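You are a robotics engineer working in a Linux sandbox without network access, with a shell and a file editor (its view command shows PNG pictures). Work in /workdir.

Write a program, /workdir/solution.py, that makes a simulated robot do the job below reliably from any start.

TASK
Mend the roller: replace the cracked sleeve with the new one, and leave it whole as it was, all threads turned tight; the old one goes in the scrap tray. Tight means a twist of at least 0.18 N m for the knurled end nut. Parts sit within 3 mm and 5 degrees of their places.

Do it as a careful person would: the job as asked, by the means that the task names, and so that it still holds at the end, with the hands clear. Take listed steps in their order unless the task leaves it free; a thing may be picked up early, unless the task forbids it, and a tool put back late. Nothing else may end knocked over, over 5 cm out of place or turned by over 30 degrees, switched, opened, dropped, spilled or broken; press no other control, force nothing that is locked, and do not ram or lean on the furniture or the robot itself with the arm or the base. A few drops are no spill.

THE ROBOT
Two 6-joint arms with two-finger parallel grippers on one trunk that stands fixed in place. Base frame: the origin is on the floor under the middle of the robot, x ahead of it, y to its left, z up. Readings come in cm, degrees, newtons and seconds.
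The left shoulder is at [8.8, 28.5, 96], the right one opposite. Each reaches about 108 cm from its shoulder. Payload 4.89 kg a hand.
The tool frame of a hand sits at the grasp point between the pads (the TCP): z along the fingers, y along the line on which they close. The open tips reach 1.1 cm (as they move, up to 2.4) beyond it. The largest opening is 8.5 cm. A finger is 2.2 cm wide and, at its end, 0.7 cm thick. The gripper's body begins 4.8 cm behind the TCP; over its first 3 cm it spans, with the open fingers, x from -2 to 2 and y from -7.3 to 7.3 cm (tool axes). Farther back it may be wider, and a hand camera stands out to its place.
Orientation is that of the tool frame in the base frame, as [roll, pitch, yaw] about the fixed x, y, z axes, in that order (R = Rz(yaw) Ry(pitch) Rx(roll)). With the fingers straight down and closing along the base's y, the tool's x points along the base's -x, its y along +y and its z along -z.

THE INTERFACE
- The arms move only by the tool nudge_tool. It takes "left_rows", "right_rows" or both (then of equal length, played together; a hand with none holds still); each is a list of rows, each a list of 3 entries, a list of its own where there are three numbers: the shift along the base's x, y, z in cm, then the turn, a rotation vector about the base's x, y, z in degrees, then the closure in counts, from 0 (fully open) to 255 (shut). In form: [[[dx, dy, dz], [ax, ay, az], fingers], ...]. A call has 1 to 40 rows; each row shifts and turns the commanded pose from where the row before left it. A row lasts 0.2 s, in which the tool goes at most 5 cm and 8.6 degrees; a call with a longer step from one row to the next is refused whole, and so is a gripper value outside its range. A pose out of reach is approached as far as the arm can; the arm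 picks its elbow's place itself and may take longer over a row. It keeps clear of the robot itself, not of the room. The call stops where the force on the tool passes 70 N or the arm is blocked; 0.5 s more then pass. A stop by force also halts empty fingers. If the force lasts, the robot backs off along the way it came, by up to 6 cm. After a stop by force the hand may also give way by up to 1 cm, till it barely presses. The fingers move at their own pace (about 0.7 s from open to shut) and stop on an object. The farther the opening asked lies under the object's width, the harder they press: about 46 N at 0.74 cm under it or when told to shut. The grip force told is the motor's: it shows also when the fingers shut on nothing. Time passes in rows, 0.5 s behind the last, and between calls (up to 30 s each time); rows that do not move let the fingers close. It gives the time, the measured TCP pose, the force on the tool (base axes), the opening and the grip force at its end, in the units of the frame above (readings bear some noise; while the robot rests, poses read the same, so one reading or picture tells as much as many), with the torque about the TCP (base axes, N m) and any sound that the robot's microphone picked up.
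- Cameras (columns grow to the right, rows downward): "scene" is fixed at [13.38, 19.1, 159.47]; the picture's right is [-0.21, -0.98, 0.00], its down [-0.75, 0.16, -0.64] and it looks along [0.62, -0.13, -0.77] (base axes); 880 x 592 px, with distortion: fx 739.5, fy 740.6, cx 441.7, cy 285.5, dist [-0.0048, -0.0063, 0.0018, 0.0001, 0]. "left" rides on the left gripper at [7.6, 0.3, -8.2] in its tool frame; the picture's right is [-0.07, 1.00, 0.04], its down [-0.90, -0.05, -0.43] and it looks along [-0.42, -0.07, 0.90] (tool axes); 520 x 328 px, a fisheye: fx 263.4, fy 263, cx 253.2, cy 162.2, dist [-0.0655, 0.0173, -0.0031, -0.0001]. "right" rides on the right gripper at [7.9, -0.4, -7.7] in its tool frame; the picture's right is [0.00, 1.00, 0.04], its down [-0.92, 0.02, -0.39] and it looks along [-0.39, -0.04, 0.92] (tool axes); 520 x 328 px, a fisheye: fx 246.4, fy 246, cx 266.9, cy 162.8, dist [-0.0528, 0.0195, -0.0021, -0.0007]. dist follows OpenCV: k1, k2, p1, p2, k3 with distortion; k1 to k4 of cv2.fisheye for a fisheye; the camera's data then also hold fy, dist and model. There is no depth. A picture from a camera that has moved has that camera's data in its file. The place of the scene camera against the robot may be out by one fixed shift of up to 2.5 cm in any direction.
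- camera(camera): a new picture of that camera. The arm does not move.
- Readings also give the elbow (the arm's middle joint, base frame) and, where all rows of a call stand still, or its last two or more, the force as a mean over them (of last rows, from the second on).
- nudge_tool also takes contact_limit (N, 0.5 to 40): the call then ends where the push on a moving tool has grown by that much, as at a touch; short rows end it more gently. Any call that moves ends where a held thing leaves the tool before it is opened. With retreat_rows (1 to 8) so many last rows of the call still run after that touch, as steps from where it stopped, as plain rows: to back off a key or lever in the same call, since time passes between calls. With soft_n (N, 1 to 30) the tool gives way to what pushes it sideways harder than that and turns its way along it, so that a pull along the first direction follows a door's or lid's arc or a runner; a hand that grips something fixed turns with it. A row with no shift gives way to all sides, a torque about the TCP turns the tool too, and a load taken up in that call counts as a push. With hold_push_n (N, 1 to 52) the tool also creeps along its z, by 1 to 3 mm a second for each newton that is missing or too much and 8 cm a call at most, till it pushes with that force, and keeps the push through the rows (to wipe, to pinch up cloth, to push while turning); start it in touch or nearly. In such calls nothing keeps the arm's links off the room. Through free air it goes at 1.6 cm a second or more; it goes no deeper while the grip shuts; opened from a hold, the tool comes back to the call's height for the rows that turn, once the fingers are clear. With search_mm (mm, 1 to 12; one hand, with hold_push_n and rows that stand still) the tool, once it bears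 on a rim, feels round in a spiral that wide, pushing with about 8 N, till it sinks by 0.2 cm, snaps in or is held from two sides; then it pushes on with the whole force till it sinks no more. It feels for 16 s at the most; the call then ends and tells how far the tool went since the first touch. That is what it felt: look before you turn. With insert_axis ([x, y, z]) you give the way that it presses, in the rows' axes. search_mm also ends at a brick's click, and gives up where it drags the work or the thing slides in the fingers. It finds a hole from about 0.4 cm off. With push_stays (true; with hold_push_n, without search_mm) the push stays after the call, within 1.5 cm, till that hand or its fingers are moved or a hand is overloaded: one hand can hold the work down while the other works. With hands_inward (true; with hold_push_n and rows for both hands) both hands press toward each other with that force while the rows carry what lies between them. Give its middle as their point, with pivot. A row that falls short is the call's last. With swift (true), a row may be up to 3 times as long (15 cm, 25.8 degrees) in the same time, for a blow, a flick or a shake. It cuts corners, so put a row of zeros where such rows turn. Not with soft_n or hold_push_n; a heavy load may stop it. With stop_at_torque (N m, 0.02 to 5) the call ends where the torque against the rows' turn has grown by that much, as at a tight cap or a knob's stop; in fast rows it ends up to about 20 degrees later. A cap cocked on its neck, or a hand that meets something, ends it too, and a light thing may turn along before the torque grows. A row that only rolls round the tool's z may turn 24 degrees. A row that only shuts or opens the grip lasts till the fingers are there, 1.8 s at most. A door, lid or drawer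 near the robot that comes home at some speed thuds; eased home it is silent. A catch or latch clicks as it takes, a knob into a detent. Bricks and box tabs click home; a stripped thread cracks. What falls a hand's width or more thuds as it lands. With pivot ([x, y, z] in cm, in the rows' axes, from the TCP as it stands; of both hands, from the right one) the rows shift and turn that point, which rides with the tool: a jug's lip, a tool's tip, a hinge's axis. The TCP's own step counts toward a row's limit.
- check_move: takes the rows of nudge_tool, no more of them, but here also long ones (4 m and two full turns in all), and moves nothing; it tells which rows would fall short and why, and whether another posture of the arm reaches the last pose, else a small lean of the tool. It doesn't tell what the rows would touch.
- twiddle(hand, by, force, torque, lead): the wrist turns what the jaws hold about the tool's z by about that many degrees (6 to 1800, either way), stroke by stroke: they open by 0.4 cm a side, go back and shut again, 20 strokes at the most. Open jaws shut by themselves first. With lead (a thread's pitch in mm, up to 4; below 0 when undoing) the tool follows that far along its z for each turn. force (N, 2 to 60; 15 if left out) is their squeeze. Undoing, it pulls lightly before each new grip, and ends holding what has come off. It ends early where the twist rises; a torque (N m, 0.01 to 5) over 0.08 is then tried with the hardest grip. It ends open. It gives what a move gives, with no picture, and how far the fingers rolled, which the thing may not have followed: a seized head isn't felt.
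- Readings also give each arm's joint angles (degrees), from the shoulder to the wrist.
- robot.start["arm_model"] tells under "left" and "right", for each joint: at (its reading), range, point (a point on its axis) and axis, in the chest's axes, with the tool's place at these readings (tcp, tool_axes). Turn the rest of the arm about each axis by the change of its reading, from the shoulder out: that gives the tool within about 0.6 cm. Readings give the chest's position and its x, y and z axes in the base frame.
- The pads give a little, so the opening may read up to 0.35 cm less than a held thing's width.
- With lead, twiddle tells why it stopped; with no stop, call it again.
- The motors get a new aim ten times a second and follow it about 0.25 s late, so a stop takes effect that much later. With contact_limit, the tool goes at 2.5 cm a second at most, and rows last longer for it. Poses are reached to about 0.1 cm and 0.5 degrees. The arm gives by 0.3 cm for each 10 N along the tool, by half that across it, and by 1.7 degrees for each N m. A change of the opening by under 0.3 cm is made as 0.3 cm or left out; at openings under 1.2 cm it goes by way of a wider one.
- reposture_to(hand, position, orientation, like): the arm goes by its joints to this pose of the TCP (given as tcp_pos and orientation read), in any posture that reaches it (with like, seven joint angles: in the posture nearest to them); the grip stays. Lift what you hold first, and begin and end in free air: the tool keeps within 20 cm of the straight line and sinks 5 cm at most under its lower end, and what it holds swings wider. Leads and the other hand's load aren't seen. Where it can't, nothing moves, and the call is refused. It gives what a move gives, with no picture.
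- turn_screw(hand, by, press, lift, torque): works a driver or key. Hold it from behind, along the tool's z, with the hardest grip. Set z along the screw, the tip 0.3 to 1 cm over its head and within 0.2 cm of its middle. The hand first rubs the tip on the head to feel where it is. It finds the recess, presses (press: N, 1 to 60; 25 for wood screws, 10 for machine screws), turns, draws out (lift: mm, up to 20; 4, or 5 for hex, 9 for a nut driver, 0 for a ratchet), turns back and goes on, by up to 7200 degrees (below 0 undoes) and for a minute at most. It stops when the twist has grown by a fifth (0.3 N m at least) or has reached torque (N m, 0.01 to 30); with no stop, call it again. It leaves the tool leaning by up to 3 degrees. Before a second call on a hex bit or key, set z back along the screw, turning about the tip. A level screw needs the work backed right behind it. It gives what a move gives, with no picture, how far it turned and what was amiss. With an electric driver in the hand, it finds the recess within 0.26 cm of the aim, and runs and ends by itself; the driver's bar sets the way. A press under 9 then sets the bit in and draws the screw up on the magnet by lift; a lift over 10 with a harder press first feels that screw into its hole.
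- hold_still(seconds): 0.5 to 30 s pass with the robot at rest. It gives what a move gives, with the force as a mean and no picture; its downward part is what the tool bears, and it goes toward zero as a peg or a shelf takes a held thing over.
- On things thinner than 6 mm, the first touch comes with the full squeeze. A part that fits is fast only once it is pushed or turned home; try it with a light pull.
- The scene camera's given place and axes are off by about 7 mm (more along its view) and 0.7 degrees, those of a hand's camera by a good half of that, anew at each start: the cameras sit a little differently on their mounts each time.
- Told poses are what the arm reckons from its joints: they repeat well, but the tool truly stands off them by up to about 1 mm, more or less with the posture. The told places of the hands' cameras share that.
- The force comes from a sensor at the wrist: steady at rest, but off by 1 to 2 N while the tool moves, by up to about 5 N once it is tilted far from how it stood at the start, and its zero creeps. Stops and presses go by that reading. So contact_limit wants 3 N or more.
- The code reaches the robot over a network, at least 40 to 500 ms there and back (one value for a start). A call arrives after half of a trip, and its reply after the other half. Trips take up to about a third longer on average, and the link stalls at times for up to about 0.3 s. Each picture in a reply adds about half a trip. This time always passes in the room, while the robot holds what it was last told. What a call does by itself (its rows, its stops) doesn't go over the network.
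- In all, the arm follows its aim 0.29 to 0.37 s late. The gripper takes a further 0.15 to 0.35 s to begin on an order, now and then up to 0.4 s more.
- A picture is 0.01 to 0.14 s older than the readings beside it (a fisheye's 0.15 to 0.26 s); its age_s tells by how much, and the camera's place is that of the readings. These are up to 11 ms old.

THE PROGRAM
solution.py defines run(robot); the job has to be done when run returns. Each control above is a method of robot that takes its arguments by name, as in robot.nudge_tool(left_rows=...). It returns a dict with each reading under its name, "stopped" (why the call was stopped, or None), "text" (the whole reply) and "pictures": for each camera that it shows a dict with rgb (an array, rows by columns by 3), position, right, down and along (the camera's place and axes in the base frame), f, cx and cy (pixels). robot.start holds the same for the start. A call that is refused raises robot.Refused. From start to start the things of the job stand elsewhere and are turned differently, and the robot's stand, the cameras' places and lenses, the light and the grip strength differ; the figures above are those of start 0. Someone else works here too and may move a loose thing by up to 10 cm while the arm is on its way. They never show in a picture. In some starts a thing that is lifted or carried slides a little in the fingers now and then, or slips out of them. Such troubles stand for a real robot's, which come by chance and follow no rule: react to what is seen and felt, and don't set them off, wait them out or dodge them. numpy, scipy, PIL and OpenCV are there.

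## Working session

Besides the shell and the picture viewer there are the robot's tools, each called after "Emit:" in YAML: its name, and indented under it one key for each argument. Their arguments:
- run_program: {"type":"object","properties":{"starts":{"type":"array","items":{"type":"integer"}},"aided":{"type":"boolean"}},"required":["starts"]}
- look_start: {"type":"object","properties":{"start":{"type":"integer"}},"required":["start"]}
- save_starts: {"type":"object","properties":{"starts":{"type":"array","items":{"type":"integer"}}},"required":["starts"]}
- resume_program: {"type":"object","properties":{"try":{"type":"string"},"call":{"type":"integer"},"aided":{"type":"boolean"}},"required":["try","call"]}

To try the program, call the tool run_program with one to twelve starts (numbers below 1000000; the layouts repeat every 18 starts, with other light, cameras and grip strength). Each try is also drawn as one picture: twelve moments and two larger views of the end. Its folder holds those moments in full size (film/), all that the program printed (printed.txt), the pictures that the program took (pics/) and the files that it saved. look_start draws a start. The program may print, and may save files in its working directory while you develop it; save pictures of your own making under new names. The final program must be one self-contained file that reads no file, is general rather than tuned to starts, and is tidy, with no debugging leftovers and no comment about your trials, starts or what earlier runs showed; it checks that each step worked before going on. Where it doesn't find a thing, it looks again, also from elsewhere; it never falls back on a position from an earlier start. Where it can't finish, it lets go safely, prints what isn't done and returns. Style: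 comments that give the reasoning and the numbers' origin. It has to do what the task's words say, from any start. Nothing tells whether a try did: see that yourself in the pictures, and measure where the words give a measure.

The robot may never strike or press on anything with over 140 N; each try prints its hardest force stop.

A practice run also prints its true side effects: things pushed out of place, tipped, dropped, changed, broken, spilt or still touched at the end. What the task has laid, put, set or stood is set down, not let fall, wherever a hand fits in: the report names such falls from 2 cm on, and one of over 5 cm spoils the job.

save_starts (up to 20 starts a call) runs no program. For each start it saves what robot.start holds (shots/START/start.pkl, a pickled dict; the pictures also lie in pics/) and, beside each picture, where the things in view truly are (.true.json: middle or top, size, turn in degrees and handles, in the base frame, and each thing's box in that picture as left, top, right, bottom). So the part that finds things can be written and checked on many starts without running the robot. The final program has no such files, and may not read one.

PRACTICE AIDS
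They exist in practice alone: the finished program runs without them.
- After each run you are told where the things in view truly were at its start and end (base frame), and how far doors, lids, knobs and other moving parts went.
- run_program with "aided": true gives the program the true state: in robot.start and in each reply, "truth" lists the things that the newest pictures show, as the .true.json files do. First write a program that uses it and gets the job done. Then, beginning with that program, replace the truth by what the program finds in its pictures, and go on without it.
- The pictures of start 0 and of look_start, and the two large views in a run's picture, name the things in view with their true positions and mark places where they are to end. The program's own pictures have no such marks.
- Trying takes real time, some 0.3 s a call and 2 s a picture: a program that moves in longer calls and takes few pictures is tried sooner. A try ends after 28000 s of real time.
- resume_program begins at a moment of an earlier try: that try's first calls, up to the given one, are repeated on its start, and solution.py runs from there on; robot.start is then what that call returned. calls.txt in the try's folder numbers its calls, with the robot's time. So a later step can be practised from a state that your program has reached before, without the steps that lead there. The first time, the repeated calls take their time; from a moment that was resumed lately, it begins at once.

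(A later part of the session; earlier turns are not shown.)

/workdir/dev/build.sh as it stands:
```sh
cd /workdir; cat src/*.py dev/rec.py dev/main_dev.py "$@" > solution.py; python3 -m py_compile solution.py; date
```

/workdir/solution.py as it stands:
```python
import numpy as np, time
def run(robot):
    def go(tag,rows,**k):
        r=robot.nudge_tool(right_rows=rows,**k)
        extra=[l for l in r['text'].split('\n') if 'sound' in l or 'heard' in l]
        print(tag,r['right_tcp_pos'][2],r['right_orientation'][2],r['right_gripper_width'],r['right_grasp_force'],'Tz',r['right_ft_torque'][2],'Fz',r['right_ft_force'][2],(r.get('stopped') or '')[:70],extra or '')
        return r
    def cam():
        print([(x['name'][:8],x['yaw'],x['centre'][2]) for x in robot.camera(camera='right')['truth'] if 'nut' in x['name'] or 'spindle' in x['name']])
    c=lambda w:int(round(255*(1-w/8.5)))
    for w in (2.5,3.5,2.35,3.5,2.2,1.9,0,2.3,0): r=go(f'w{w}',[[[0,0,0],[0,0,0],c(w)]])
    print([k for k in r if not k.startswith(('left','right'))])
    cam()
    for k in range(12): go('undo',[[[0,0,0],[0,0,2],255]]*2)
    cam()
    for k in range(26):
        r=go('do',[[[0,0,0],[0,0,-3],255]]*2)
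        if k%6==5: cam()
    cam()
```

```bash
            if measure_held(hand.look(), hand.load).centre[2] > seat.centre[2] + 1.0:
                raise Trouble(f"the {name} sticks over its seat")
        body = hand.load
        hand.let_go()
        return body._replace(centre=at_height(tip, body.centre[2]), axis=UP)

    def look_at_seat(self, hand, name):
        """Rise from the spindle and see the part on top of the stack: how far it is over its seat, or None."""
        bench = self.bench
        hand.rise(bench.tip_z + 5)
        below = [body for body in bench.roller if body.name != name]
        body = find_on_spindle(hand.look(), below, bench.seated(name))
        bench.stack = [other for other in bench.stack if other != name] + [name] * (body is not None)
        return body and body.centre[2] - bench.seated(name).centre[2]

    # ---- on the table

    def parking_pose(self, hand, held, lean, next_lean=None):
        spots, costs = self.bench.parking_spots(self.hands[0], held.name)
        if not len(spots):
            return None
        return self.bench.best_pose(hand, held, spots + UP * hang(held, lean), lean, 7, held.name, None, costs, next_lean, True)

    def set_down(self, hand, pose):
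        """Lower the held part until it bears, about at the pose; let go, rise, and see how it rests."""
        bench, name = self.bench, hand.held.name
        if pose is None:
            raise Trouble(f"there is no free place for the {name}")
        centre = pose.point + tool_axes(pose.az, pose.lean) @ hand.held.centre
        place = centre - UP * hang(hand.held, pose.lean)
        self.travel(hand, shifted(pose, UP * (2 + hand.held.length / 3)))
        tilt = pose.lean - upright_lean(hand.held)
        hand.note_held(measure_held(hand.look(), hand.load))
        lean = np.clip(pose.lean + wrap(upright_lean(hand.held) + tilt - pose.lean), min(pose.lean, -60), max(pose.lean, 45))
        pose = pose_with(hand.held, place + UP * hang(hand.held, lean), pose.az, lean)
        if abs(lean - hand.pose.lean) > 2:
            hand.move(shifted(pose, 2 * UP), step=1.0)
        if not hand.lower(pose.point[2] - 1.2, 1.5) or hand.point[2] > pose.point[2] + 1.5:
            bench.avoid(place)
            raise Trouble(f"the {name} does not meet the table where it was to be set down")
        body = hand.load
        hand.let_go()
        body = body._replace(axis=UP) if body.axis[2] > 0.97 else body
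        body = body.moved(UP * (place[2] - body.lowest))
        hand.rise(body.highest + 4)
        # A part that is let go on its edge, or a little over the table, settles; then one look is not enough.
        settles = abs(body.centre[2] - centre[2]) > 0.3 or 0.1 < abs(body.axis[2]) < 0.97
        seen = None if settles else find_again(hand.look(), body, bench.bodies())
        seen = seen or self.examine(name, body.centre)
        if seen is None:
            raise Trouble(f"the {name} is not seen where it was set down")
        bench.loose[name] = seen

    def pick_up(self, grip):
        """Take a loose part, looking at it from just above first: it may have been moved."""
        bench, hand, name = self.bench, grip.hand, grip.held.name
        body = bench.loose[name]
        self.make_ready(hand)
        hand.closure = hand.counts(np.ptp(grip.held.rings()[..., 1]) + SPARE_OPENING)
        # The fingertips are 2.5 cm under the TCP at most, so they stay 1.5 cm over the part.
        self.travel(hand, grip.pose._replace(point=at_height(grip.pose.point, body.highest + 4)))
        seen = find_again(hand.look(), body, bench.bodies(but=name))
        del bench.loose[name]
        if seen is None:
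            raise Trouble(f"the {name} is not where it was")
        hand.move(shifted(hand.pose, seen.centre - body.centre - UP))
        self.descend(hand, shifted(grip.pose, seen.centre - body.centre), name)
        hand.grasp(seen._replace(axis=seen.axis * np.sign(seen.axis @ hand.axes @ grip.held.axis)), grip.width)
        hand.rise(hand.pose.point[2] + 4)

    def relays(self, body):
        """Grips, each with a place to put the part down: first those that right it, then those that only move it."""
        for way, hand, lean in itertools.product(("right it", "move it", "by its ends"), self.hands,
                                                 (0.0, -25, 25, -50, 40, 45, -60)):
            for grip in self.bench.grips(hand, body, lean, way == "by its ends"):
                after = righting_lean(grip.held, lean) if way == "right it" else lean
                if -68 <= after <= 50:
                    # A part that is left on its side will next be taken from its top end, at 45 degrees.
                    rest = wrap(upright_lean(grip.held) - after)
                    next_lean = -np.copysign(45, rest) if abs(rest) > 80 and way != "by its ends" else None
                    pose = self.parking_pose(hand, grip.held, after, next_lean)
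                    if pose:
                        yield grip, pose

    def fetch(self, name, suits):
        """Pick a loose part up with a grip that suits; until there is one, right it or move it to a free place."""
        for _ in range(5):
            body = self.bench.loose[name]
            leans = [SPINDLE_LEANS[name]] + [0.0, 25, -25] * (name == "old sleeve")
            grips = (grip for hand in self.hands for lean in leans for grip in self.bench.grips(hand, body, lean))
            grip = next(filter(suits, grips), None)
            if grip:
                self.pick_up(grip)
                return grip.hand
            grip, pose = next(self.relays(body), (None, None))
            if grip is None:
                break
            self.pick_up(grip)
            self.set_down(grip.hand, pose)
        raise Trouble(f"no hand can take the {name} as it lies")

    # ---- the steps

    def park(self, name):
        """Take a part off the spindle and stand it on the table."""
        hand = self.hands[0]
        if name in self.bench.stack:
            self.take_off(name, hand)
            self.set_down(hand, self.parking_pose(hand, hand.held, upright_lean(hand.held)))

    def scrap(self, name):
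        """Take the old sleeve, from the spindle or from wherever it is, and set it down in the tray."""
        bench = self.bench
        if name in bench.stack:
            held = upright_grip(bench.seated(name), SPINDLE_LEANS[name])
            able = [hand for hand in self.hands if bench.spindle_pose(hand, held)] or self.hands
            hand = next((hand for hand in able if bench.tray_pose(hand, held, SPINDLE_LEANS[name])), able[0])
            self.take_off(name, hand)
        elif bench.depth_in_tray(bench.loose[name]) > 2 and bench.loose[name].lowest < bench.foot[2] + 1:
            return
        else:
            hand = self.fetch(name, lambda grip: bench.tray_pose(grip.hand, grip.held, grip.pose.lean))
        self.set_down(hand, bench.tray_pose(hand, hand.held, hand.pose.lean))
        if not tray_in_place(hand.look(), bench.tray, bench.tray_rim, bench.bodies()):
            raise Trouble("the tray is not seen round the old sleeve")

    def fit(self, name):
        """Put a part back on the spindle, and see that it sits in its place."""
        bench, hand = self.bench, self.hands[0]
        if name in bench.stack:
            body = self.reach_for(name, hand)
        else:
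            hand = self.fetch(name, lambda grip: bench.loose[name].axis[2] > 0.99 and bench.spindle_pose(grip.hand, grip.held))
            body = self.put_on(hand)
            bench.stack.append(name)
        if name == "nut":
            print(f"The nut is tightened to {self.do_up_nut(hand, body):.2f} N m.")
        over_seat = self.look_at_seat(hand, name)
        if over_seat is None:
            raise Trouble(f"the {name} is not seen on the spindle")
        if over_seat > 0.35:
            self.park(name)
            raise Trouble(f"the {name} sat {over_seat:.1f} cm over its seat")

    def free_hands(self, name):
        """After trouble: draw back, set down what is held, and see whether the part is on the spindle."""
        bench = self.bench
        for hand in self.hands:
            at_spindle = np.linalg.norm((hand.point - bench.foot)[:2]) < 3
            if hand.held and hand.held.name not in bench.stack:
                if at_spindle:
                    self.lift_clear(hand)
                else:
                    hand.rise(bench.foot[2] + 12)
                poses = (self.parking_pose(hand, hand.held, lean) for lean in (upright_lean(hand.held), hand.pose.lean))
                self.set_down(hand, next(filter(None, poses), None))
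            elif hand.point[2] < bench.tip_z + 15:
                hand.let_go(1.0)
                if at_spindle:
                    self.look_at_seat(hand, name)
                hand.rise(bench.foot[2] + 13)

    def persist(self, step, name):
        for attempt in range(ATTEMPTS):
            try:
                if attempt:
                    self.free_hands(name)
                    self.take_stock()
                return step(name)
            except Trouble as trouble:
                print(f"Trouble: {trouble}.")
        raise Trouble(f"{ATTEMPTS} attempts with the {name} failed")

    def do(self):
        self.survey()
        for name in ("nut", "handle", "collar", "flange"):
            self.persist(self.park, name)
        self.persist(self.scrap, "old sleeve")
        for name in ("new sleeve", "flange", "collar", "handle", "nut"):
            self.persist(self.fit, name)
        for hand in self.hands:
            self.travel(hand, self.rest_pose(hand))
E
cat > /workdir/dev/main_dev.py <<'E'
TRUE_NAMES={'nut':'knurled end nut','handle':'roller handle','collar':'brass collar','flange':'end flange','old sleeve':'cracked sleeve','new sleeve':'new sleeve'}
REC=None; FIT=[None]; INJECT=None
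def debug(tag,name,body,*rest):
    r=REC; t=r.truth.get(TRUE_NAMES.get(name)); e=''
    if t is not None and r.shots and TRUE_NAMES[name] in r.shots[-1]['fresh']:
        e=f"err {body.centre-t['centre']} tilt {np.degrees(np.arccos(np.clip(body.axis[2],-1,1))):.0f}/{t['tilt']}" if body is not None else f"NONE true {t['centre']} {t['tilt']}"
    elif name: e=f"at {body.centre} ax {body.axis}" if body is not None else 'NONE'
    if r.shots: r.shots[-1].setdefault('notes',[]).append((tag,name,None if body is None else tuple(body))); r.shots[-1]['tag']=f'{tag} {name}'
    print(f"#{r.n} t{r.last['clock']:.0f} s{len(r.shots)-1} {tag} {name} {e}",*[('%.2f'%x if isinstance(x,(float,np.floating)) else x) for x in rest],file=r.dbg); r.dbg.flush()
def _wrap(owner,fname,after):
    f=owner[fname] if isinstance(owner,dict) else getattr(owner,fname)
    def g(*a,**k):
        out=f(*a,**k); after(out,*a); return out
    if isinstance(owner,dict): owner[fname]=g
    else: setattr(owner,fname,g)
_G=globals()
_wrap(_G,'fit_outlines',lambda o,*a:FIT.__setitem__(0,o))
_wrap(_G,'find_again',lambda o,p,b,*a:debug('find_again',b.name,o,FIT[0].support))
_wrap(_G,'recognise',lambda o,p,b,*a:(REC.shots[-1].update(rec=(len(p),tuple(b),[tuple(x) for x in a[0]])),debug('recognise',b.name,o,b.centre,o and o.axis)))
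_wrap(_G,'find_on_spindle',lambda o,p,r,b:debug('on_spindle',b.name,o,FIT[0].support,colour_share([p],FIT[0].bodies[0]),FIT[0].bodies[0].centre[2]-b.centre[2]))
_wrap(_G,'measure_held',lambda o,p,b:debug('held',b.name,o,'' if o is b else f'MOVED {o.centre-b.centre}'))
_wrap(_G,'spot',lambda o,p,pat,*a:debug('spot','',None,pat[0][0],len(p),*o))
_wrap(_G,'changed_places',lambda o,*a:debug('changed','',None,a[-1].name,[x[:2].round(1).tolist() for x in o[:4]],len(o)))
_wrap(Lookout,'calibrate',lambda o,s,h,*a:debug('calibrated','',None,h.side,FIT[0].support,o[0],o[1],h.mount[:3]))
_wrap(Hand,'look',lambda o,h:REC.shots[-1].update(mount=h.mount.copy(),load=tuple(h.load) if h.held else None,stack=list(JOB.bench.stack) if JOB.bench else None))
_print=print
def print(*a,**k):
    if 'file' not in k and REC: _print(f'#{REC.n} >>>',*a,file=REC.dbg); REC.dbg.flush()
    if 'file' in k or not INJECT: _print(*a,**k)
def run(robot):
    global REC,JOB
    REC=robot=Rec(robot); robot.dbg=open('dbg.txt','w'); JOB=job=Job(robot)
    if INJECT: INJECT(job)
    try: job.do()
    except Exception as e:
        import traceback; traceback.print_exc(file=robot.dbg); _print('FAILED',repr(e)[:200]); robot.dbg.flush()
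        try: robot.camera(camera='scene'); job.hands[0].look()
        except Exception: pass
    finally:
        robot.save()
        if job.bench: _pk.dump({**{k:v for k,v in vars(job.bench).items() if k!='loose'},'mounts':{h.side:h.mount for h in job.hands},'main':job.hands[0].side},open('bench.pkl','wb'))
E
python3 - <<'E'
from ed import *
sub('src/60_bench.py','''    def depth_in_tray''','''    def avoid(self, place):
        """Park nothing within 6 cm of a place any more."""
        keep = np.linalg.norm((self.table[0] - place)[:, :2], axis=1) > 6
        self.table = tuple(column[keep] for column in self.table)

    def depth_in_tray''')
sub('src/20_arm.py','ahead, lean = heading(az), np.radians(lean)[..., None]','ahead, lean = heading(az), np.radians(np.asarray(lean, float))[..., None]')
from lib import *
import numpy as np
print(np.array([[*load_start(i)[0][f'{s}_tcp_pos']] for i in range(36) for s in ('left','right')]).min(0), load_start(0)[0].keys())
E
python3 t10.py | grep "held\|slid"
```

```text
[ 43.52 -47.32 109.38] dict_keys(['stopped', 'text', 'clock', 'left_tcp_pos', 'left_orientation', 'left_ft_force', 'left_ft_torque', 'left_gripper_width', 'left_grasp_force', 'left_joint angles', 'left_elbow', 'right_tcp_pos', 'right_orientation', 'right_ft_force', 'right_ft_torque', 'right_gripper_width', 'right_grasp_force', 'right_joint angles', 'right_elbow', 'chest position', 'chest axes', 'pictures', 'arm_model'])
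held collar 29 [-0.07 -0.07 -0.16  0.64  0.  ] [0.16 0.09 0.09 0.97 0.  ]
held flange 20 [-0.02 -0.11 -0.12  0.5   0.  ] [0.36 0.08 0.08 0.85 0.  ]
held handle 29 [-0.07 -0.13 -0.12  0.64  0.  ] [0.16 0.07 0.16 0.91 0.  ]
held new sleeve 12 [-0.08 -0.1  -0.14  0.43  0.  ] [0.06 0.04 0.17 0.97 0.  ]
held nut 25 [-0.09 -0.11 -0.23  0.56 -0.  ] [0.17 0.1  0.14 0.97 0.  ]
held old sleeve 15 [-0.11 -0.11 -0.11  0.37  0.  ] [0.12 0.06 0.15 0.81 1.95]
slid collar 29 [-0.07 -0.07 -0.15  0.63 -0.  ] [0.16 0.09 0.16 0.96 0.  ]
slid flange 20 [-0.03 -0.11 -0.17  0.53 -0.  ] [0.35 0.07 0.24 0.86 0.  ]
slid handle 29 [-0.07 -0.1  -0.05  0.57 -0.  ] [0.16 0.07 0.32 0.94 0.  ]
slid new sleeve 12 [-0.07 -0.13 -0.01  0.27 -0.  ] [0.08 0.06 0.21 0.94 0.  ]
slid nut 25 [-0.08 -0.11 -0.23  0.35 -0.  ] [0.17 0.11 0.18 0.97 0.  ]
slid old sleeve 15 [-0.11 -0.11 -0.05  0.29 -4.86] [0.23 0.07 0.34 0.81 0.  ]
```

```bash
cd /workdir && bash dev/build.sh
```

```text
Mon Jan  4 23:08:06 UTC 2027
```

Emit:
run_program:
  starts: [0,3,8,12]
  aided: true

```text
start 0: the program ran to its end; ended at 485 s after 237 calls; force stops 0; side effects: none; picture: runs/011_start0/film.png
truly, at the start (base frame, cm): new sleeve middle [56.5, 15.6, 76.5], turned -116.0 degrees; end flange middle [67.3, 9.4, 87.4], turned -44.0 degrees; brass collar middle [67.3, 9.4, 88.5], turned -44.0 degrees; roller handle middle [67.3, 9.4, 91.1], turned -44.0 degrees; knurled end nut middle [67.3, 9.4, 94.1], turned -44.0 degrees; cracked sleeve middle [67.3, 9.4, 82.9], turned -44.0 degrees; scrap top [87.6, -13.1, 73.1], turned -48.0 degrees; leaflet middle [74.9, 36.5, 86.7], turned -39.0 degrees; roller spindle middle [67.3, 9.4, 83.9], turned -44.0 degrees
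truly, at the end (base frame, cm): new sleeve middle [56.5, 15.6, 76.5], turned -116.0 degrees; end flange middle [60.6, 25.5, 73.3], turned -57.0 degrees; brass collar middle [81.8, 7.8, 73.1], turned -104.0 degrees; roller handle middle [66.6, 20.8, 74.8], turned -31.0 degrees; knurled end nut middle [73.8, 16.0, 73.5], turned 128.0 degrees; cracked sleeve middle [67.3, 9.4, 82.9], turned -40.0 degrees; scrap top [87.6, -13.1, 73.1], turned -48.0 degrees; roller spindle middle [67.3, 9.4, 83.9], turned -40.0 degrees; leaflet middle [74.9, 36.5, 86.7], turned -39.0 degrees; scrap tray middle [87.6, -13.1, 74.3], turned -48.0 degrees
Trouble: the collar left the fingers.
Trouble: the old sleeve is not seen on the spindle.
Trouble: the old sleeve is not found on the table.
Trouble: the old sleeve is not found on the table.
Trouble: the roller's outline is not recognised in the hand camera.
Trouble: the old sleeve is not found on the table.
Trouble: the roller's outline is not recognised in the hand camera.
FAILED Trouble('6 attempts with the old sleeve failed')

start 3: the program ran to its end; ended at 522 s after 252 calls; force stops 0; side effects: none; picture: runs/011_start3/film.png
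truly, at the start (base frame, cm): new sleeve middle [70.3, 22.4, 77.5], turned 175.0 degrees; end flange middle [75.5, 3.4, 88.0], turned -49.0 degrees; brass collar middle [75.5, 3.4, 89.0], turned -49.0 degrees; roller handle middle [75.5, 3.4, 91.5], turned -49.0 degrees; knurled end nut middle [75.5, 3.4, 94.4], turned -49.0 degrees; cracked sleeve middle [75.5, 3.4, 83.7], turned -49.0 degrees; scrap top [90.0, -21.0, 74.1], turned -41.0 degrees
truly, at the end (base frame, cm): new sleeve middle [70.3, 22.4, 77.5], turned 175.0 degrees; end flange middle [79.7, 31.6, 74.4], turned -23.0 degrees; brass collar middle [70.1, 12.4, 74.2], turned -55.0 degrees; roller handle middle [86.9, 6.4, 75.9], turned -56.0 degrees; knurled end nut middle [81.0, 12.5, 74.6], turned -55.0 degrees; cracked sleeve middle [90.3, -21.1, 77.9], turned -66.0 degrees; scrap top [90.0, -21.0, 74.1], turned -41.0 degrees; roller spindle middle [75.5, 3.4, 84.6], turned -46.0 degrees; scrap tray middle [90.0, -21.0, 75.2], turned -41.0 degrees; leaflet middle [110.6, 15.7, 86.5], turned -28.0 degrees
Trouble: the tray is not seen round the old sleeve.
Trouble: the tray is not seen round the old sleeve.
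Trouble: the tray is not seen round the old sleeve.
Trouble: the tray is not seen round the old sleeve.
Trouble: the tray is not seen round the old sleeve.
Trouble: the left hand did not get to [ 75.2   3.2 107. ]: it fell short.
FAILED Trouble('6 attempts with the old sleeve failed')

start 8: the program ran to its end; ended at 596 s after 252 calls; force stops 0; side effects: none; picture: runs/011_start8/film.png
truly, at the start (base frame, cm): new sleeve middle [68.8, 22.6, 76.3], turned -75.0 degrees; end flange middle [79.5, 14.1, 86.7], turned -47.0 degrees; brass collar middle [79.5, 14.1, 87.8], turned -47.0 degrees; roller handle middle [79.5, 14.1, 90.3], turned -47.0 degrees; knurled end nut middle [79.5, 14.1, 93.2], turned -47.0 degrees; cracked sleeve middle [79.5, 14.1, 82.4], turned -47.0 degrees; scrap top [97.1, -6.6, 73.0], turned -62.0 degrees
truly, at the end (base frame, cm): new sleeve middle [68.8, 22.6, 76.3], turned -75.0 degrees; end flange middle [82.3, 35.2, 73.2], turned -29.0 degrees; brass collar middle [90.8, 18.4, 73.0], turned -55.0 degrees; roller handle middle [76.3, 26.8, 74.7], turned -35.0 degrees; knurled end nut middle [84.7, 23.1, 73.4], turned 124.0 degrees; cracked sleeve middle [96.0, -6.0, 76.7], turned -27.0 degrees; scrap top [96.9, -6.0, 73.0], turned -62.0 degrees; scrap tray middle [96.9, -6.0, 74.0], turned -62.0 degrees; roller spindle middle [79.4, 14.1, 83.3], turned -47.0 degrees; purple woodcut piece middle [107.6, -27.1, 73.5], turned 106.0 degrees; grey woodcut piece middle [119.8, -18.4, 73.5], turned 82.0 degrees; orange woodcut piece middle [128.2, -10.7, 73.5], turned -9.0 degrees; yellow woodcut piece middle [116.0, -35.1, 73.5], turned -86.0 degrees; leaflet middle [100.7, 33.7, 85.3], turned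 -59.0 degrees; blue woodcut piece middle [128.7, -29.9, 73.5], turned -53.0 degrees; red woodcut piece middle [136.7, -17.5, 73.5], turned 20.0 degrees
Trouble: the tray is not seen round the old sleeve.
Trouble: the tray is not seen round the old sleeve.
Trouble: the tray is not seen round the old sleeve.
Trouble: the tray is not seen round the old sleeve.
Trouble: the tray is not seen round the old sleeve.
Trouble: the tray is not seen round the old sleeve.
FAILED Trouble('6 attempts with the old sleeve failed')

start 12: the program ran to its end; ended at 554 s after 252 calls; force stops 0; side effects: none; picture: runs/011_start12/film.png
truly, at the start (base frame, cm): new sleeve middle [54.6, -0.2, 76.0], turned 160.0 degrees; end flange middle [57.6, -11.7, 86.8], turned -92.0 degrees; brass collar middle [57.6, -11.7, 87.9], turned -92.0 degrees; roller handle middle [57.6, -11.7, 90.5], turned -92.0 degrees; knurled end nut middle [57.6, -11.7, 93.4], turned -92.0 degrees; cracked sleeve middle [57.6, -11.7, 82.4], turned -92.0 degrees; scrap top [56.2, -39.5, 72.6], turned -73.0 degrees; roller spindle middle [57.6, -11.7, 83.3], turned -92.0 degrees
truly, at the end (base frame, cm): new sleeve middle [54.6, -0.2, 76.0], turned 160.0 degrees; end flange middle [73.8, -21.8, 72.8], turned -100.0 degrees; brass collar middle [73.8, -12.2, 72.6], turned -94.0 degrees; roller handle middle [64.2, -25.5, 74.3], turned -103.0 degrees; knurled end nut middle [65.1, -18.3, 73.0], turned 51.0 degrees; cracked sleeve middle [55.2, -40.2, 74.8], turned 17.0 degrees; scrap top [55.2, -39.8, 72.6], turned -73.0 degrees; scrap tray middle [55.2, -39.8, 73.6], turned -73.0 degrees; grey woodcut piece middle [62.2, -60.1, 73.1], turned 42.0 degrees; roller spindle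 middle [57.5, -11.8, 83.3], turned -92.0 degrees; purple woodcut piece middle [53.3, -63.4, 73.2], turned 133.0 degrees; orange woodcut piece middle [72.5, -63.9, 73.1], turned -139.0 degrees; yellow woodcut piece middle [46.0, -71.2, 73.2], turned -42.0 degrees; blue woodcut piece middle [62.2, -72.4, 73.1], turned -167.0 degrees; red woodcut piece middle [73.9, -74.7, 73.1], turned -21.0 degrees
Trouble: the old sleeve left the fingers.
Trouble: the tray is not seen round the old sleeve.
Trouble: the tray is not seen round the old sleeve.
Trouble: the tray is not seen round the old sleeve.
Trouble: the tray is not seen round the old sleeve.
Trouble: the tray is not seen round the old sleeve.
FAILED Trouble('6 attempts with the old sleeve failed')
```

```bash
cd /workdir && ls -la src dev runs | head -100 && wc -l src/*.py
```

```text
dev:
total 104
drwxr-xr-x 2 agent agent 4096 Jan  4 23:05 .
drwxr-xr-x 9 agent agent 4096 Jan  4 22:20 ..
-rw-r--r-- 1 agent agent 2677 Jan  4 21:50 base.py
-rw-r--r-- 1 agent agent  113 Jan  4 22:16 build.sh
-rw-r--r-- 1 agent agent  870 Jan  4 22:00 cam.py
-rw-r--r-- 1 agent agent 1338 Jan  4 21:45 e1.py
-rw-r--r-- 1 agent agent 1534 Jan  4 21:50 e2.py
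-rw-r--r-- 1 agent agent 1099 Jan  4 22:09 e3.py
-rw-r--r-- 1 agent agent  772 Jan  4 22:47 e4.py
-rw-r--r-- 1 agent agent  973 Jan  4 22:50 e5.py
-rw-r--r-- 1 agent agent  330 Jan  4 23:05 ed.py
-rw-r--r-- 1 agent agent 2960 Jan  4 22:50 lib.py
-rw-r--r-- 1 agent agent 3033 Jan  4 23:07 main_dev.py
-rw-r--r-- 1 agent agent  858 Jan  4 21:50 mont.py
-rw-r--r-- 1 agent agent 1728 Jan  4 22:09 rec.py
-rw-r--r-- 1 agent agent  886 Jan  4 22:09 t1.py
-rw-r--r-- 1 agent agent 1804 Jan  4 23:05 t10.py
-rw-r--r-- 1 agent agent  684 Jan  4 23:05 t11.py
-rw-r--r-- 1 agent agent  529 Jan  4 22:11 t2.py
-rw-r--r-- 1 agent agent  950 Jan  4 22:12 t3.py
-rw-r--r-- 1 agent agent 1108 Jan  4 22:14 t4.py
-rw-r--r-- 1 agent agent 1282 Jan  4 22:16 t5.py
-rw-r--r-- 1 agent agent  223 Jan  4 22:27 t6.py
-rw-r--r-- 1 agent agent  524 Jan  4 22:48 t7.py
-rw-r--r-- 1 agent agent 3448 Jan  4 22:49 t8.py
-rw-r--r-- 1 agent agent  491 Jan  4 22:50 t9.py

runs:
total 100
drwxr-xr-x 25 agent agent 4096 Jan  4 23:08 .
drwxr-xr-x  9 agent agent 4096 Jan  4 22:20 ..
drwxr-xr-x  4 agent agent 4096 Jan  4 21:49 002_start0
drwxr-xr-x  4 agent agent 4096 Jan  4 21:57 003_start0
drwxr-xr-x  4 agent agent 4096 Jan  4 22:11 005_start12
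drwxr-xr-x  4 agent agent 4096 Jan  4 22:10 005_start15
drwxr-xr-x  4 agent agent 4096 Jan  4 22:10 005_start2
drwxr-xr-x  4 agent agent 4096 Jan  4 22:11 005_start29
drwxr-xr-x  4 agent agent 4096 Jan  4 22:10 005_start8
drwxr-xr-x  4 agent agent 4096 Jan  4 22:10 005_start9
drwxr-xr-x  4 agent agent 4096 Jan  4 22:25 006_start0
drwxr-xr-x  4 agent agent 4096 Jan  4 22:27 006_start12
drwxr-xr-x  4 agent agent 4096 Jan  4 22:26 006_start15
drwxr-xr-x  4 agent agent 4096 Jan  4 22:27 006_start8
drwxr-xr-x  4 agent agent 4096 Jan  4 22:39 007_start15
drwxr-xr-x  4 agent agent 4096 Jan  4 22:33 007_start2
drwxr-xr-x  4 agent agent 4096 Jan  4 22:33 007_start29
drwxr-xr-x  4 agent agent 4096 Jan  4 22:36 007_start9
drwxr-xr-x  4 agent agent 4096 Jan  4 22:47 008_start9
drwxr-xr-x  4 agent agent 4096 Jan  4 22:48 009_start9
drwxr-xr-x  4 agent agent 4096 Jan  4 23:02 010_start15
drwxr-xr-x  4 agent agent 4096 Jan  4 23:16 011_start0
drwxr-xr-x  4 agent agent 4096 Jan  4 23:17 011_start12
drwxr-xr-x  4 agent agent 4096 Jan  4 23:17 011_start3
drwxr-xr-x  4 agent agent 4096 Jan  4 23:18 011_start8

src:
total 116
drwxr-xr-x 2 agent agent  4096 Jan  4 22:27 .
drwxr-xr-x 9 agent agent  4096 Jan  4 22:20 ..
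-rw-r--r-- 1 agent agent   370 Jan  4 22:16 00_head.py
-rw-r--r-- 1 agent agent  6732 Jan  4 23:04 10_picture.py
-rw-r--r-- 1 agent agent  6072 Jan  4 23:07 20_arm.py
-rw-r--r-- 1 agent agent  2454 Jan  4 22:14 30_spot.py
-rw-r--r-- 1 agent agent  3443 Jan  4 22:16 35_calib.py
-rw-r--r-- 1 agent agent 12212 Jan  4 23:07 40_outline.py
-rw-r--r-- 1 agent agent  6879 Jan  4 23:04 45_room.py
-rw-r--r-- 1 agent agent  5679 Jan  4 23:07 47_measure.py
-rw-r--r-- 1 agent agent  7280 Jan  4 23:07 50_hand.py
-rw-r--r-- 1 agent agent 14697 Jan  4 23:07 60_bench.py
-rw-r--r-- 1 agent agent 26744 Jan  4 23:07 70_job.py
   17 src/00_head.py
  144 src/10_picture.py
  108 src/20_arm.py
   42 src/30_spot.py
   66 src/35_calib.py
  224 src/40_outline.py
  124 src/45_room.py
  101 src/47_measure.py
  154 src/50_hand.py
  251 src/60_bench.py
  515 src/70_job.py
 1746 total
```

```bash
cd /workdir && cat src/00_head.py src/10_picture.py src/20_arm.py src/30_spot.py
```

```text
"""Replace the cracked sleeve of the spindle roller."""

import itertools
import time
from collections import namedtuple
from functools import cached_property

import cv2
import numpy as np
from scipy import ndimage
from scipy.optimize import least_squares
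from scipy.spatial import cKDTree
from scipy.spatial.transform import Rotation

UP = np.array([0.0, 0.0, 1.0])


# --------------------------------------------------------------------------- pictures


def unit(v):
    return v / np.maximum(np.linalg.norm(v, axis=-1, keepdims=True), 1e-12)


def heading(degrees):
    """Level unit vector(s) at an azimuth."""
    a = np.radians(degrees)
    return np.stack([np.cos(a), np.sin(a), np.zeros_like(a)], -1)


def azimuth(v):
    return np.degrees(np.arctan2(v[..., 1], v[..., 0]))


def wrap(degrees):
    return (degrees + 180.0) % 360.0 - 180.0


def at_height(point, z):
    return np.array([point[0], point[1], z], float)


def level_grid(centre, radius, step):
    """A square grid of points round centre, at its height: rows along x, columns along y."""
    ticks = np.arange(-round(radius / step), round(radius / step) + 1) * step
    x, y = np.meshgrid(ticks, ticks, indexing="ij")
    return np.stack([x, y, np.zeros_like(x)], -1) + centre


def sample(image, pixels):
    """Bilinear values of an image at an array of (column, row) pairs of any shape."""
    flat = np.asarray(pixels, np.float32).reshape(-1, 2)
    # cv2.remap takes maps of under 32767 a side, so the list is folded into a block.
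    block = np.pad(flat, ((0, 256 - len(flat) % 256), (0, 0))).reshape(-1, 256, 2)
    values = cv2.remap(image, block, None, cv2.INTER_LINEAR, borderMode=cv2.BORDER_REPLICATE)
    return values.reshape(-1, *image.shape[2:])[:len(flat)].reshape(*pixels.shape[:-1], *image.shape[2:])


def ramp(value, low, high):
    return np.clip((value - low) / (high - low), 0.0, 1.0)


class Picture:
    """One camera picture with its lens, its place, and the fingers that hide part of it."""

    def __init__(self, data, tool=None):
        self.data = data
        self.rgb = np.asarray(data["rgb"], np.uint8)
        self.tool = tool  # (TCP, tool axes, opening) of the hand that carries the camera
        self.told_position = np.array(data["position"], float)
        self.told_axes = Rotation.from_matrix([data["right"], data["down"], data["along"]]).as_matrix()
        self.focal = np.array([data["f"], data.get("fy", data["f"])])
        self.middle = np.array([data["cx"], data["cy"]])
        self.dist = np.array(data.get("dist", np.zeros(5)), float)
        self.fisheye = data.get("model") == "fisheye"
        self.remount(np.zeros(6))

    def remount(self, mount):
        """Apply the mount's error: a shift (cm) and a turn (radians) in the camera's own axes."""
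        self.position = self.told_position + mount[:3] @ self.told_axes
        self.axes = Rotation.from_rotvec(mount[3:]).as_matrix() @ self.told_axes
        self.__dict__.pop("open_view", None)

    def project(self, points):
        q = (points - self.position) @ self.axes.T
        d = self.dist
        if self.fisheye:
            r = np.hypot(q[..., 0], q[..., 1]) + 1e-9
            angle = np.arctan2(r, q[..., 2])
            a2 = np.minimum(angle, 1.4) ** 2  # the lens polynomial folds back outside the view
            xy = q[..., :2] * (angle * (1 + a2 * (d[0] + a2 * (d[1] + a2 * (d[2] + a2 * d[3])))) / r)[..., None]
        else:
            xy = q[..., :2] / np.maximum(q[..., 2:], 1e-3)
            x, y = np.clip(xy[..., 0], -1, 1), np.clip(xy[..., 1], -1, 1)
            r2 = x * x + y * y
            xy = xy * (1 + r2 * (d[0] + r2 * (d[1] + r2 * d[4])))[..., None] + np.stack(
                [2 * d[2] * x * y + d[3] * (r2 + 2 * x * x), d[2] * (r2 + 2 * y * y) + 2 * d[3] * x * y], -1)
        return xy * self.focal + self.middle

    def bearings(self, pixels):
        """Unit rays, in the camera's axes, through pixels."""
        xy = ((pixels - self.middle) / self.focal).reshape(-1, 1, 2)
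        undistort = cv2.fisheye.undistortPoints if self.fisheye else cv2.undistortPoints
        xy = undistort(xy, np.eye(3), self.dist).reshape(-1, 2)
        return unit(np.c_[xy, np.ones(len(xy))])

    @cached_property
    def open_view(self):
        """1 where a pixel shows the room: not the frame's edge, the fisheye's dark rim or the own fingers."""
        rows, columns = self.rgb.shape[:2]
        mask = np.zeros((rows, columns), np.uint8)
        mask[2:-2, 2:-2] = 1
        if self.fisheye:
            v, u = np.mgrid[:rows, :columns]
            mask[np.hypot(u - self.middle[0], v - self.middle[1]) > 0.48 * columns] = 0
        if self.tool is not None:
            tcp, axes, opening = self.tool
            for corners in finger_blocks(opening):
                outline = self.project(tcp + corners @ axes.T).round().astype(np.int32)
                cv2.fillConvexPoly(mask, cv2.convexHull(outline), 0)
        return mask.astype(np.float32)

    def shows(self, pixels):
        return sample(self.open_view, pixels) > 0.99

    @cached_property
    def smooth(self):
        """The picture with its grain calmed, for edge finding."""
        return cv2.GaussianBlur(self.rgb.astype(np.float32), (0, 0), 0.6)

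    @cached_property
    def edges(self):
        """For each pixel and each of 12 directions of the normal: +0.65 on a clear edge, -0.35 on none, 0 if hidden."""
        down, right = np.gradient(self.smooth, axis=(0, 1))
        change = np.stack([np.linalg.norm(right * x + down * y, axis=-1) for x, y, _ in heading(np.arange(12) * 15.0)], -1)
        # What changes along the line too is grain or another thing's edge.
        clear = np.sqrt(ramp(change - np.roll(change, 6, -1), 2, 25))
        return ((clear - 0.35) * self.open_view[..., None]).astype(np.float32)

    @cached_property
    def colours(self):
        """How much each pixel belongs (0 to 1) to each colour that the job's things have."""
        # The colour cast is taken from the bright, nearly grey pixels: the table and the leaflet.
        pixels = self.smooth[::4, ::4].reshape(-1, 3) + 1
        pixels = pixels[pixels.min(1) > 70]
        cast = np.ones(3, np.float32)
        for tolerance in (0.3, 0.15, 0.08):
            even = pixels / cast
            grey = pixels[np.ptp(even, axis=1) < tolerance * even.max(1)]
            if len(grey) > 50:
                cast = np.median(grey / grey.mean(1, keepdims=True), 0)
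        hue, sat, value = cv2.split(cv2.cvtColor(self.smooth / cast / 255, cv2.COLOR_RGB2HSV))

        def band(middle, half_width, least_sat):
            return (ramp(-abs(wrap(hue - middle)), -half_width - 6, -half_width)
                    * ramp(sat, least_sat - 0.15, least_sat) * ramp(value, 0.08, 0.16))

        return {"blue": band(218, 24, 0.45), "bright blue": band(218, 24, 0.65), "red": band(0, 16, 0.55),
                "wood": band(24, 16, 0.55), "brass": band(46, 12, 0.45),
                "black": ramp(-value, -0.42, -0.28) * ramp(-sat * value, -0.14, -0.07),
                "grey": ramp(-sat, -0.18, -0.10) * ramp(value, 0.2, 0.3)}


# --------------------------------------------------------------------------- the arms' shape

# Every grip keeps the closing line level, so a pose is a point and two angles (degrees): the fingers lean
# by `lean` from straight down toward the azimuth `az`, and the hand's camera looks toward that azimuth.
Pose = namedtuple("Pose", "point az lean")

FULL_OPENING = 8.5
FINGER_HALF_WIDTH = 1.1
# About where a hand camera sits in the tool frame, and a sight line of it that passes clear of the fingers.
CAMERA_PLACE, CAMERA_AIM = np.array([7.7, 0, -8.0]), np.array([-0.3, 0, 0.95])


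def tool_axes(az, lean):
    """The tool's x, y and z as columns, for one pose or for arrays of them."""
    ahead, lean = heading(az), np.radians(np.asarray(lean, float))[..., None]
    z = np.sin(lean) * ahead - np.cos(lean) * UP
    x = -np.cos(lean) * ahead - np.sin(lean) * UP
    return np.stack([x, np.cross(z, x), z], -1)


def shifted(pose, shift):
    return pose._replace(point=pose.point + shift)


def tip_reach(opening):
    """How far the tips reach past the TCP: they swing on 5.7 cm links, from 1.1 cm open to 2.4 cm shut."""
    return np.sqrt(5.7 ** 2 - (opening / 2 - 0.6) ** 2) - 3.28


def finger_blocks(opening):
    """Corners, in the tool frame, of boxes round each finger's pad and its linkage."""
    inner, tip = opening / 2, tip_reach(opening)
    for side in (-1, 1):
        pad = itertools.product((-1.2, 1.2), (inner - 0.05, inner + 1.2), (tip + 0.1, tip - 3.9))
        knuckle = itertools.product((-2.1, 2.1), (inner - 0.1, inner + 3.4), (tip - 3.4, tip - 5.5))
        root = itertools.product((-2.1, 2.1), (min(inner, 1.0), 7.3), (-8.0,))
        yield np.array(list(pad)) * (1, side, 1)
        yield np.array([*knuckle, *root]) * (1, side, 1)


class ArmShape:
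    """Reach and bulk of one arm, in the elbow-up posture in which it starts."""

    def __init__(self, start, side):
        model = start["arm_model"][side]
        points = np.array(model["point"]) + start["chest position"]
        self.base, shoulder, _, elbow, wrist1, wrist2, flange = points
        across, tool_z = unit(wrist2 - wrist1), np.array(model["tool_axes"])[2]
        tcp = np.array(model["tcp"]) + start["chest position"]
        self.inward = np.sign(np.cross(flange - self.base, across)[2])
        self.offset = (wrist2 - self.base) @ across
        self.shoulder_offset = np.linalg.norm(shoulder - self.base)
        self.upper = np.linalg.norm(np.cross(elbow - shoulder, across))
        self.fore = np.linalg.norm(wrist1 - elbow)
        self.wrist = (np.linalg.norm(wrist2 - wrist1), np.linalg.norm(np.cross(flange - wrist2, tool_z)),
                      abs((tcp - wrist2) @ tool_z))

    def solve(self, point, az, lean):
        """Closed-form posture for arrays of poses: the joints' places, the wrist's roll, the reach to spare."""
        axes = tool_axes(az, lean)
        wrist3 = point - self.wrist[2] * axes[..., 2]
        out = wrist3 - self.base
        radius = np.maximum(np.hypot(out[..., 0], out[..., 1]), self.offset + 1)
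        plane = azimuth(out) - self.inward * np.degrees(np.arcsin(self.offset / radius))
        left = heading(plane + 90)
        link = np.cross(axes[..., 2], left)
        upright = np.linalg.norm(link, axis=-1)  # 0 where the wrist is singular
        link = unit(link)
        wrist2 = wrist3 - self.wrist[1] * link
        across = self.inward * left
        wrist1 = wrist2 - self.wrist[0] * across
        shoulder = self.base + (self.offset - self.wrist[0]) * across
        span = np.linalg.norm(wrist1 - shoulder, axis=-1, keepdims=True)
        along = (span ** 2 + self.upper ** 2 - self.fore ** 2) / (2 * span)
        line = (wrist1 - shoulder) / span
        elbow = shoulder + along * line + np.sqrt(np.maximum(self.upper ** 2 - along ** 2, 0)) * np.cross(line, left)
        roll = np.degrees(np.arctan2(-np.sum(link * axes[..., 1], -1), -np.sum(link * axes[..., 0], -1)))
        # Usable: 1 cm short of a straight elbow, not folded up, and 30 degrees off the wrist's singularity.
        spare = np.minimum.reduce([self.upper + self.fore - 1 - span[..., 0], span[..., 0] - 25,
                                   radius - 25, 50 * (upright - 0.5)])
        return dict(axes=axes, across=across, shoulder=shoulder, elbow=elbow, wrist1=wrist1, wrist2=wrist2,
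                    wrist3=wrist3, link=link, plane=plane, roll=roll, spare=spare)

    def spheres(self, point, az, lean, opening):
        """Spheres that cover the hand and the arm: centres (pose, sphere, xyz), radii, and the posture.

        The first 8 are the fingers'. The links' radii (4.3 to 5.5 cm), the camera (a 2.5 cm cube) and the
        box across from it (5.4 cm out) are measured in pictures of the robot.
        """
        j = self.solve(point, az, lean)
        inner, tip = opening / 2, tip_reach(opening)
        hand = np.array([(0, side * y, z, r) for y, z, r in
                         [(inner + 0.3, tip - 0.9, 1.1), (inner + 0.6, tip - 2.7, 1.2),
                          (inner + 1.5, tip - 5.3, 2.0), (0.6 * inner + 2.7, -7.0, 2.3)] for side in (-1, 1)]
                        + [(0, 0, -7.5, 2.8), (8.5, 0, -9.4, 2.2), (5.5, 0, -11, 1.5), (-3.6, 0, -10, 2.8),
                           *[(0, 0, z, 4.3) for z in (-12, -15, -18, -21, -24, -26.5)]])
        centres = [point[:, None] + np.einsum("nij,kj->nki", j["axes"], hand[:, :3])]
        radii = list(hand[:, 3])
        upper_side = (self.shoulder_offset - self.offset + self.wrist[0]) * j["across"]
        for a, b, count, radius in [(j["wrist3"], j["wrist2"] - 2.5 * j["link"], 5, 4.3),
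                                    (j["wrist2"], j["wrist1"] - 2.5 * j["across"], 6, 4.3),
                                    (j["wrist1"], j["elbow"], 11, 4.5),
                                    (j["elbow"] + upper_side, j["shoulder"] + upper_side, 8, 5.5)]:
            centres.append(a[:, None] + np.linspace(0, 1, count)[:, None] * (b - a)[:, None])
            radii += [radius] * count
        return np.concatenate(centres, 1), np.array(radii), j


# --------------------------------------------------------------------------- finding things roughly

# Colour patterns of the standing things: (colour, weight, points), each point as (sideways, toward the
# camera, up) in cm from the thing's foot. A negative weight marks where that colour must end.
ROLLER_PATTERN = [
    ("blue", 1, [(0, 1.5, 2), (-3, 1, 0.5), (3, 1, 0.5), (0, 3.2, 0.5)]),
    ("wood", 1, [(s, 1.8, z) for s in (-1.3, 1.3) for z in (8, 10, 12)]),
    ("wood", 1, [(0, 1.1, 17.5), (0, 1.1, 19.3)]),
    ("wood", -1, [(s, 0, z) for s in (-3.6, 3.6) for z in (8, 12)]),
    ("blue", -1, [(-7.5, 0, 0), (7.5, 0, 0), (0, 7.5, 0)])]
SLEEVE_PATTERN = [
    ("bright blue", 1, [(s, 1.6, z) for s in (-1.6, 0, 1.6) for z in (1, 4, 6.5)] + [(-1.6, -1, 7.7), (1.6, -1, 7.7)]),
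    ("blue", -1, [(s, 0, z) for s in (-3.3, 3.3) for z in (0.5, 4, 7.5)] + [(0, 3.6, 0), (0, -3.8, 7.7)])]
TRAY_PATTERN = [
    ("red", 1, [(*heading(a)[:2] * r, 1.5) for a in range(0, 360, 45) for r in (2.5, 4.8)]),
    ("grey", 1, [(*heading(a)[:2] * 11, 1.5) for a in range(0, 360, 30)])]


def pattern_map(picture, pattern, feet):
    """How well (0 to 1) the picture shows the pattern standing at each foot point; NaN where it is hidden."""
    toward = unit((picture.position - feet) * (1, 1, 0))
    frame = np.stack([np.cross(UP, toward), toward, np.broadcast_to(UP, toward.shape)], -2)
    score = np.ones(feet.shape[:-1])
    for colour, weight, points in pattern:
        pixels = picture.project(feet[..., None, :] + np.array(points, float) @ frame)
        shown = picture.shows(pixels)
        share = (sample(picture.colours[colour], pixels) * shown).sum(-1) / np.maximum(shown.sum(-1), 1)
        score *= np.where(shown.mean(-1) >= 0.5, 0.1 + 0.9 * share, np.nan) if weight > 0 else 1 - 0.9 * share
    return score


def spot(pictures, pattern, centre, radius, step=0.8):
    """The foot point within a square round centre that the pictures agree on best, and its score."""
    feet = level_grid(centre, radius, step)
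    maps = np.array([pattern_map(picture, pattern, feet) for picture in pictures])
    seen = np.isfinite(maps).sum(0)
    # A place that only few of the pictures show counts less: a drawing can fool one view, but not several.
    score = np.nansum(maps, 0) / np.maximum(seen, min(2, len(pictures)))
    best = np.unravel_index(ndimage.gaussian_filter(score, 0.6 / step).argmax(), score.shape)
    return feet[best], score[best]
```

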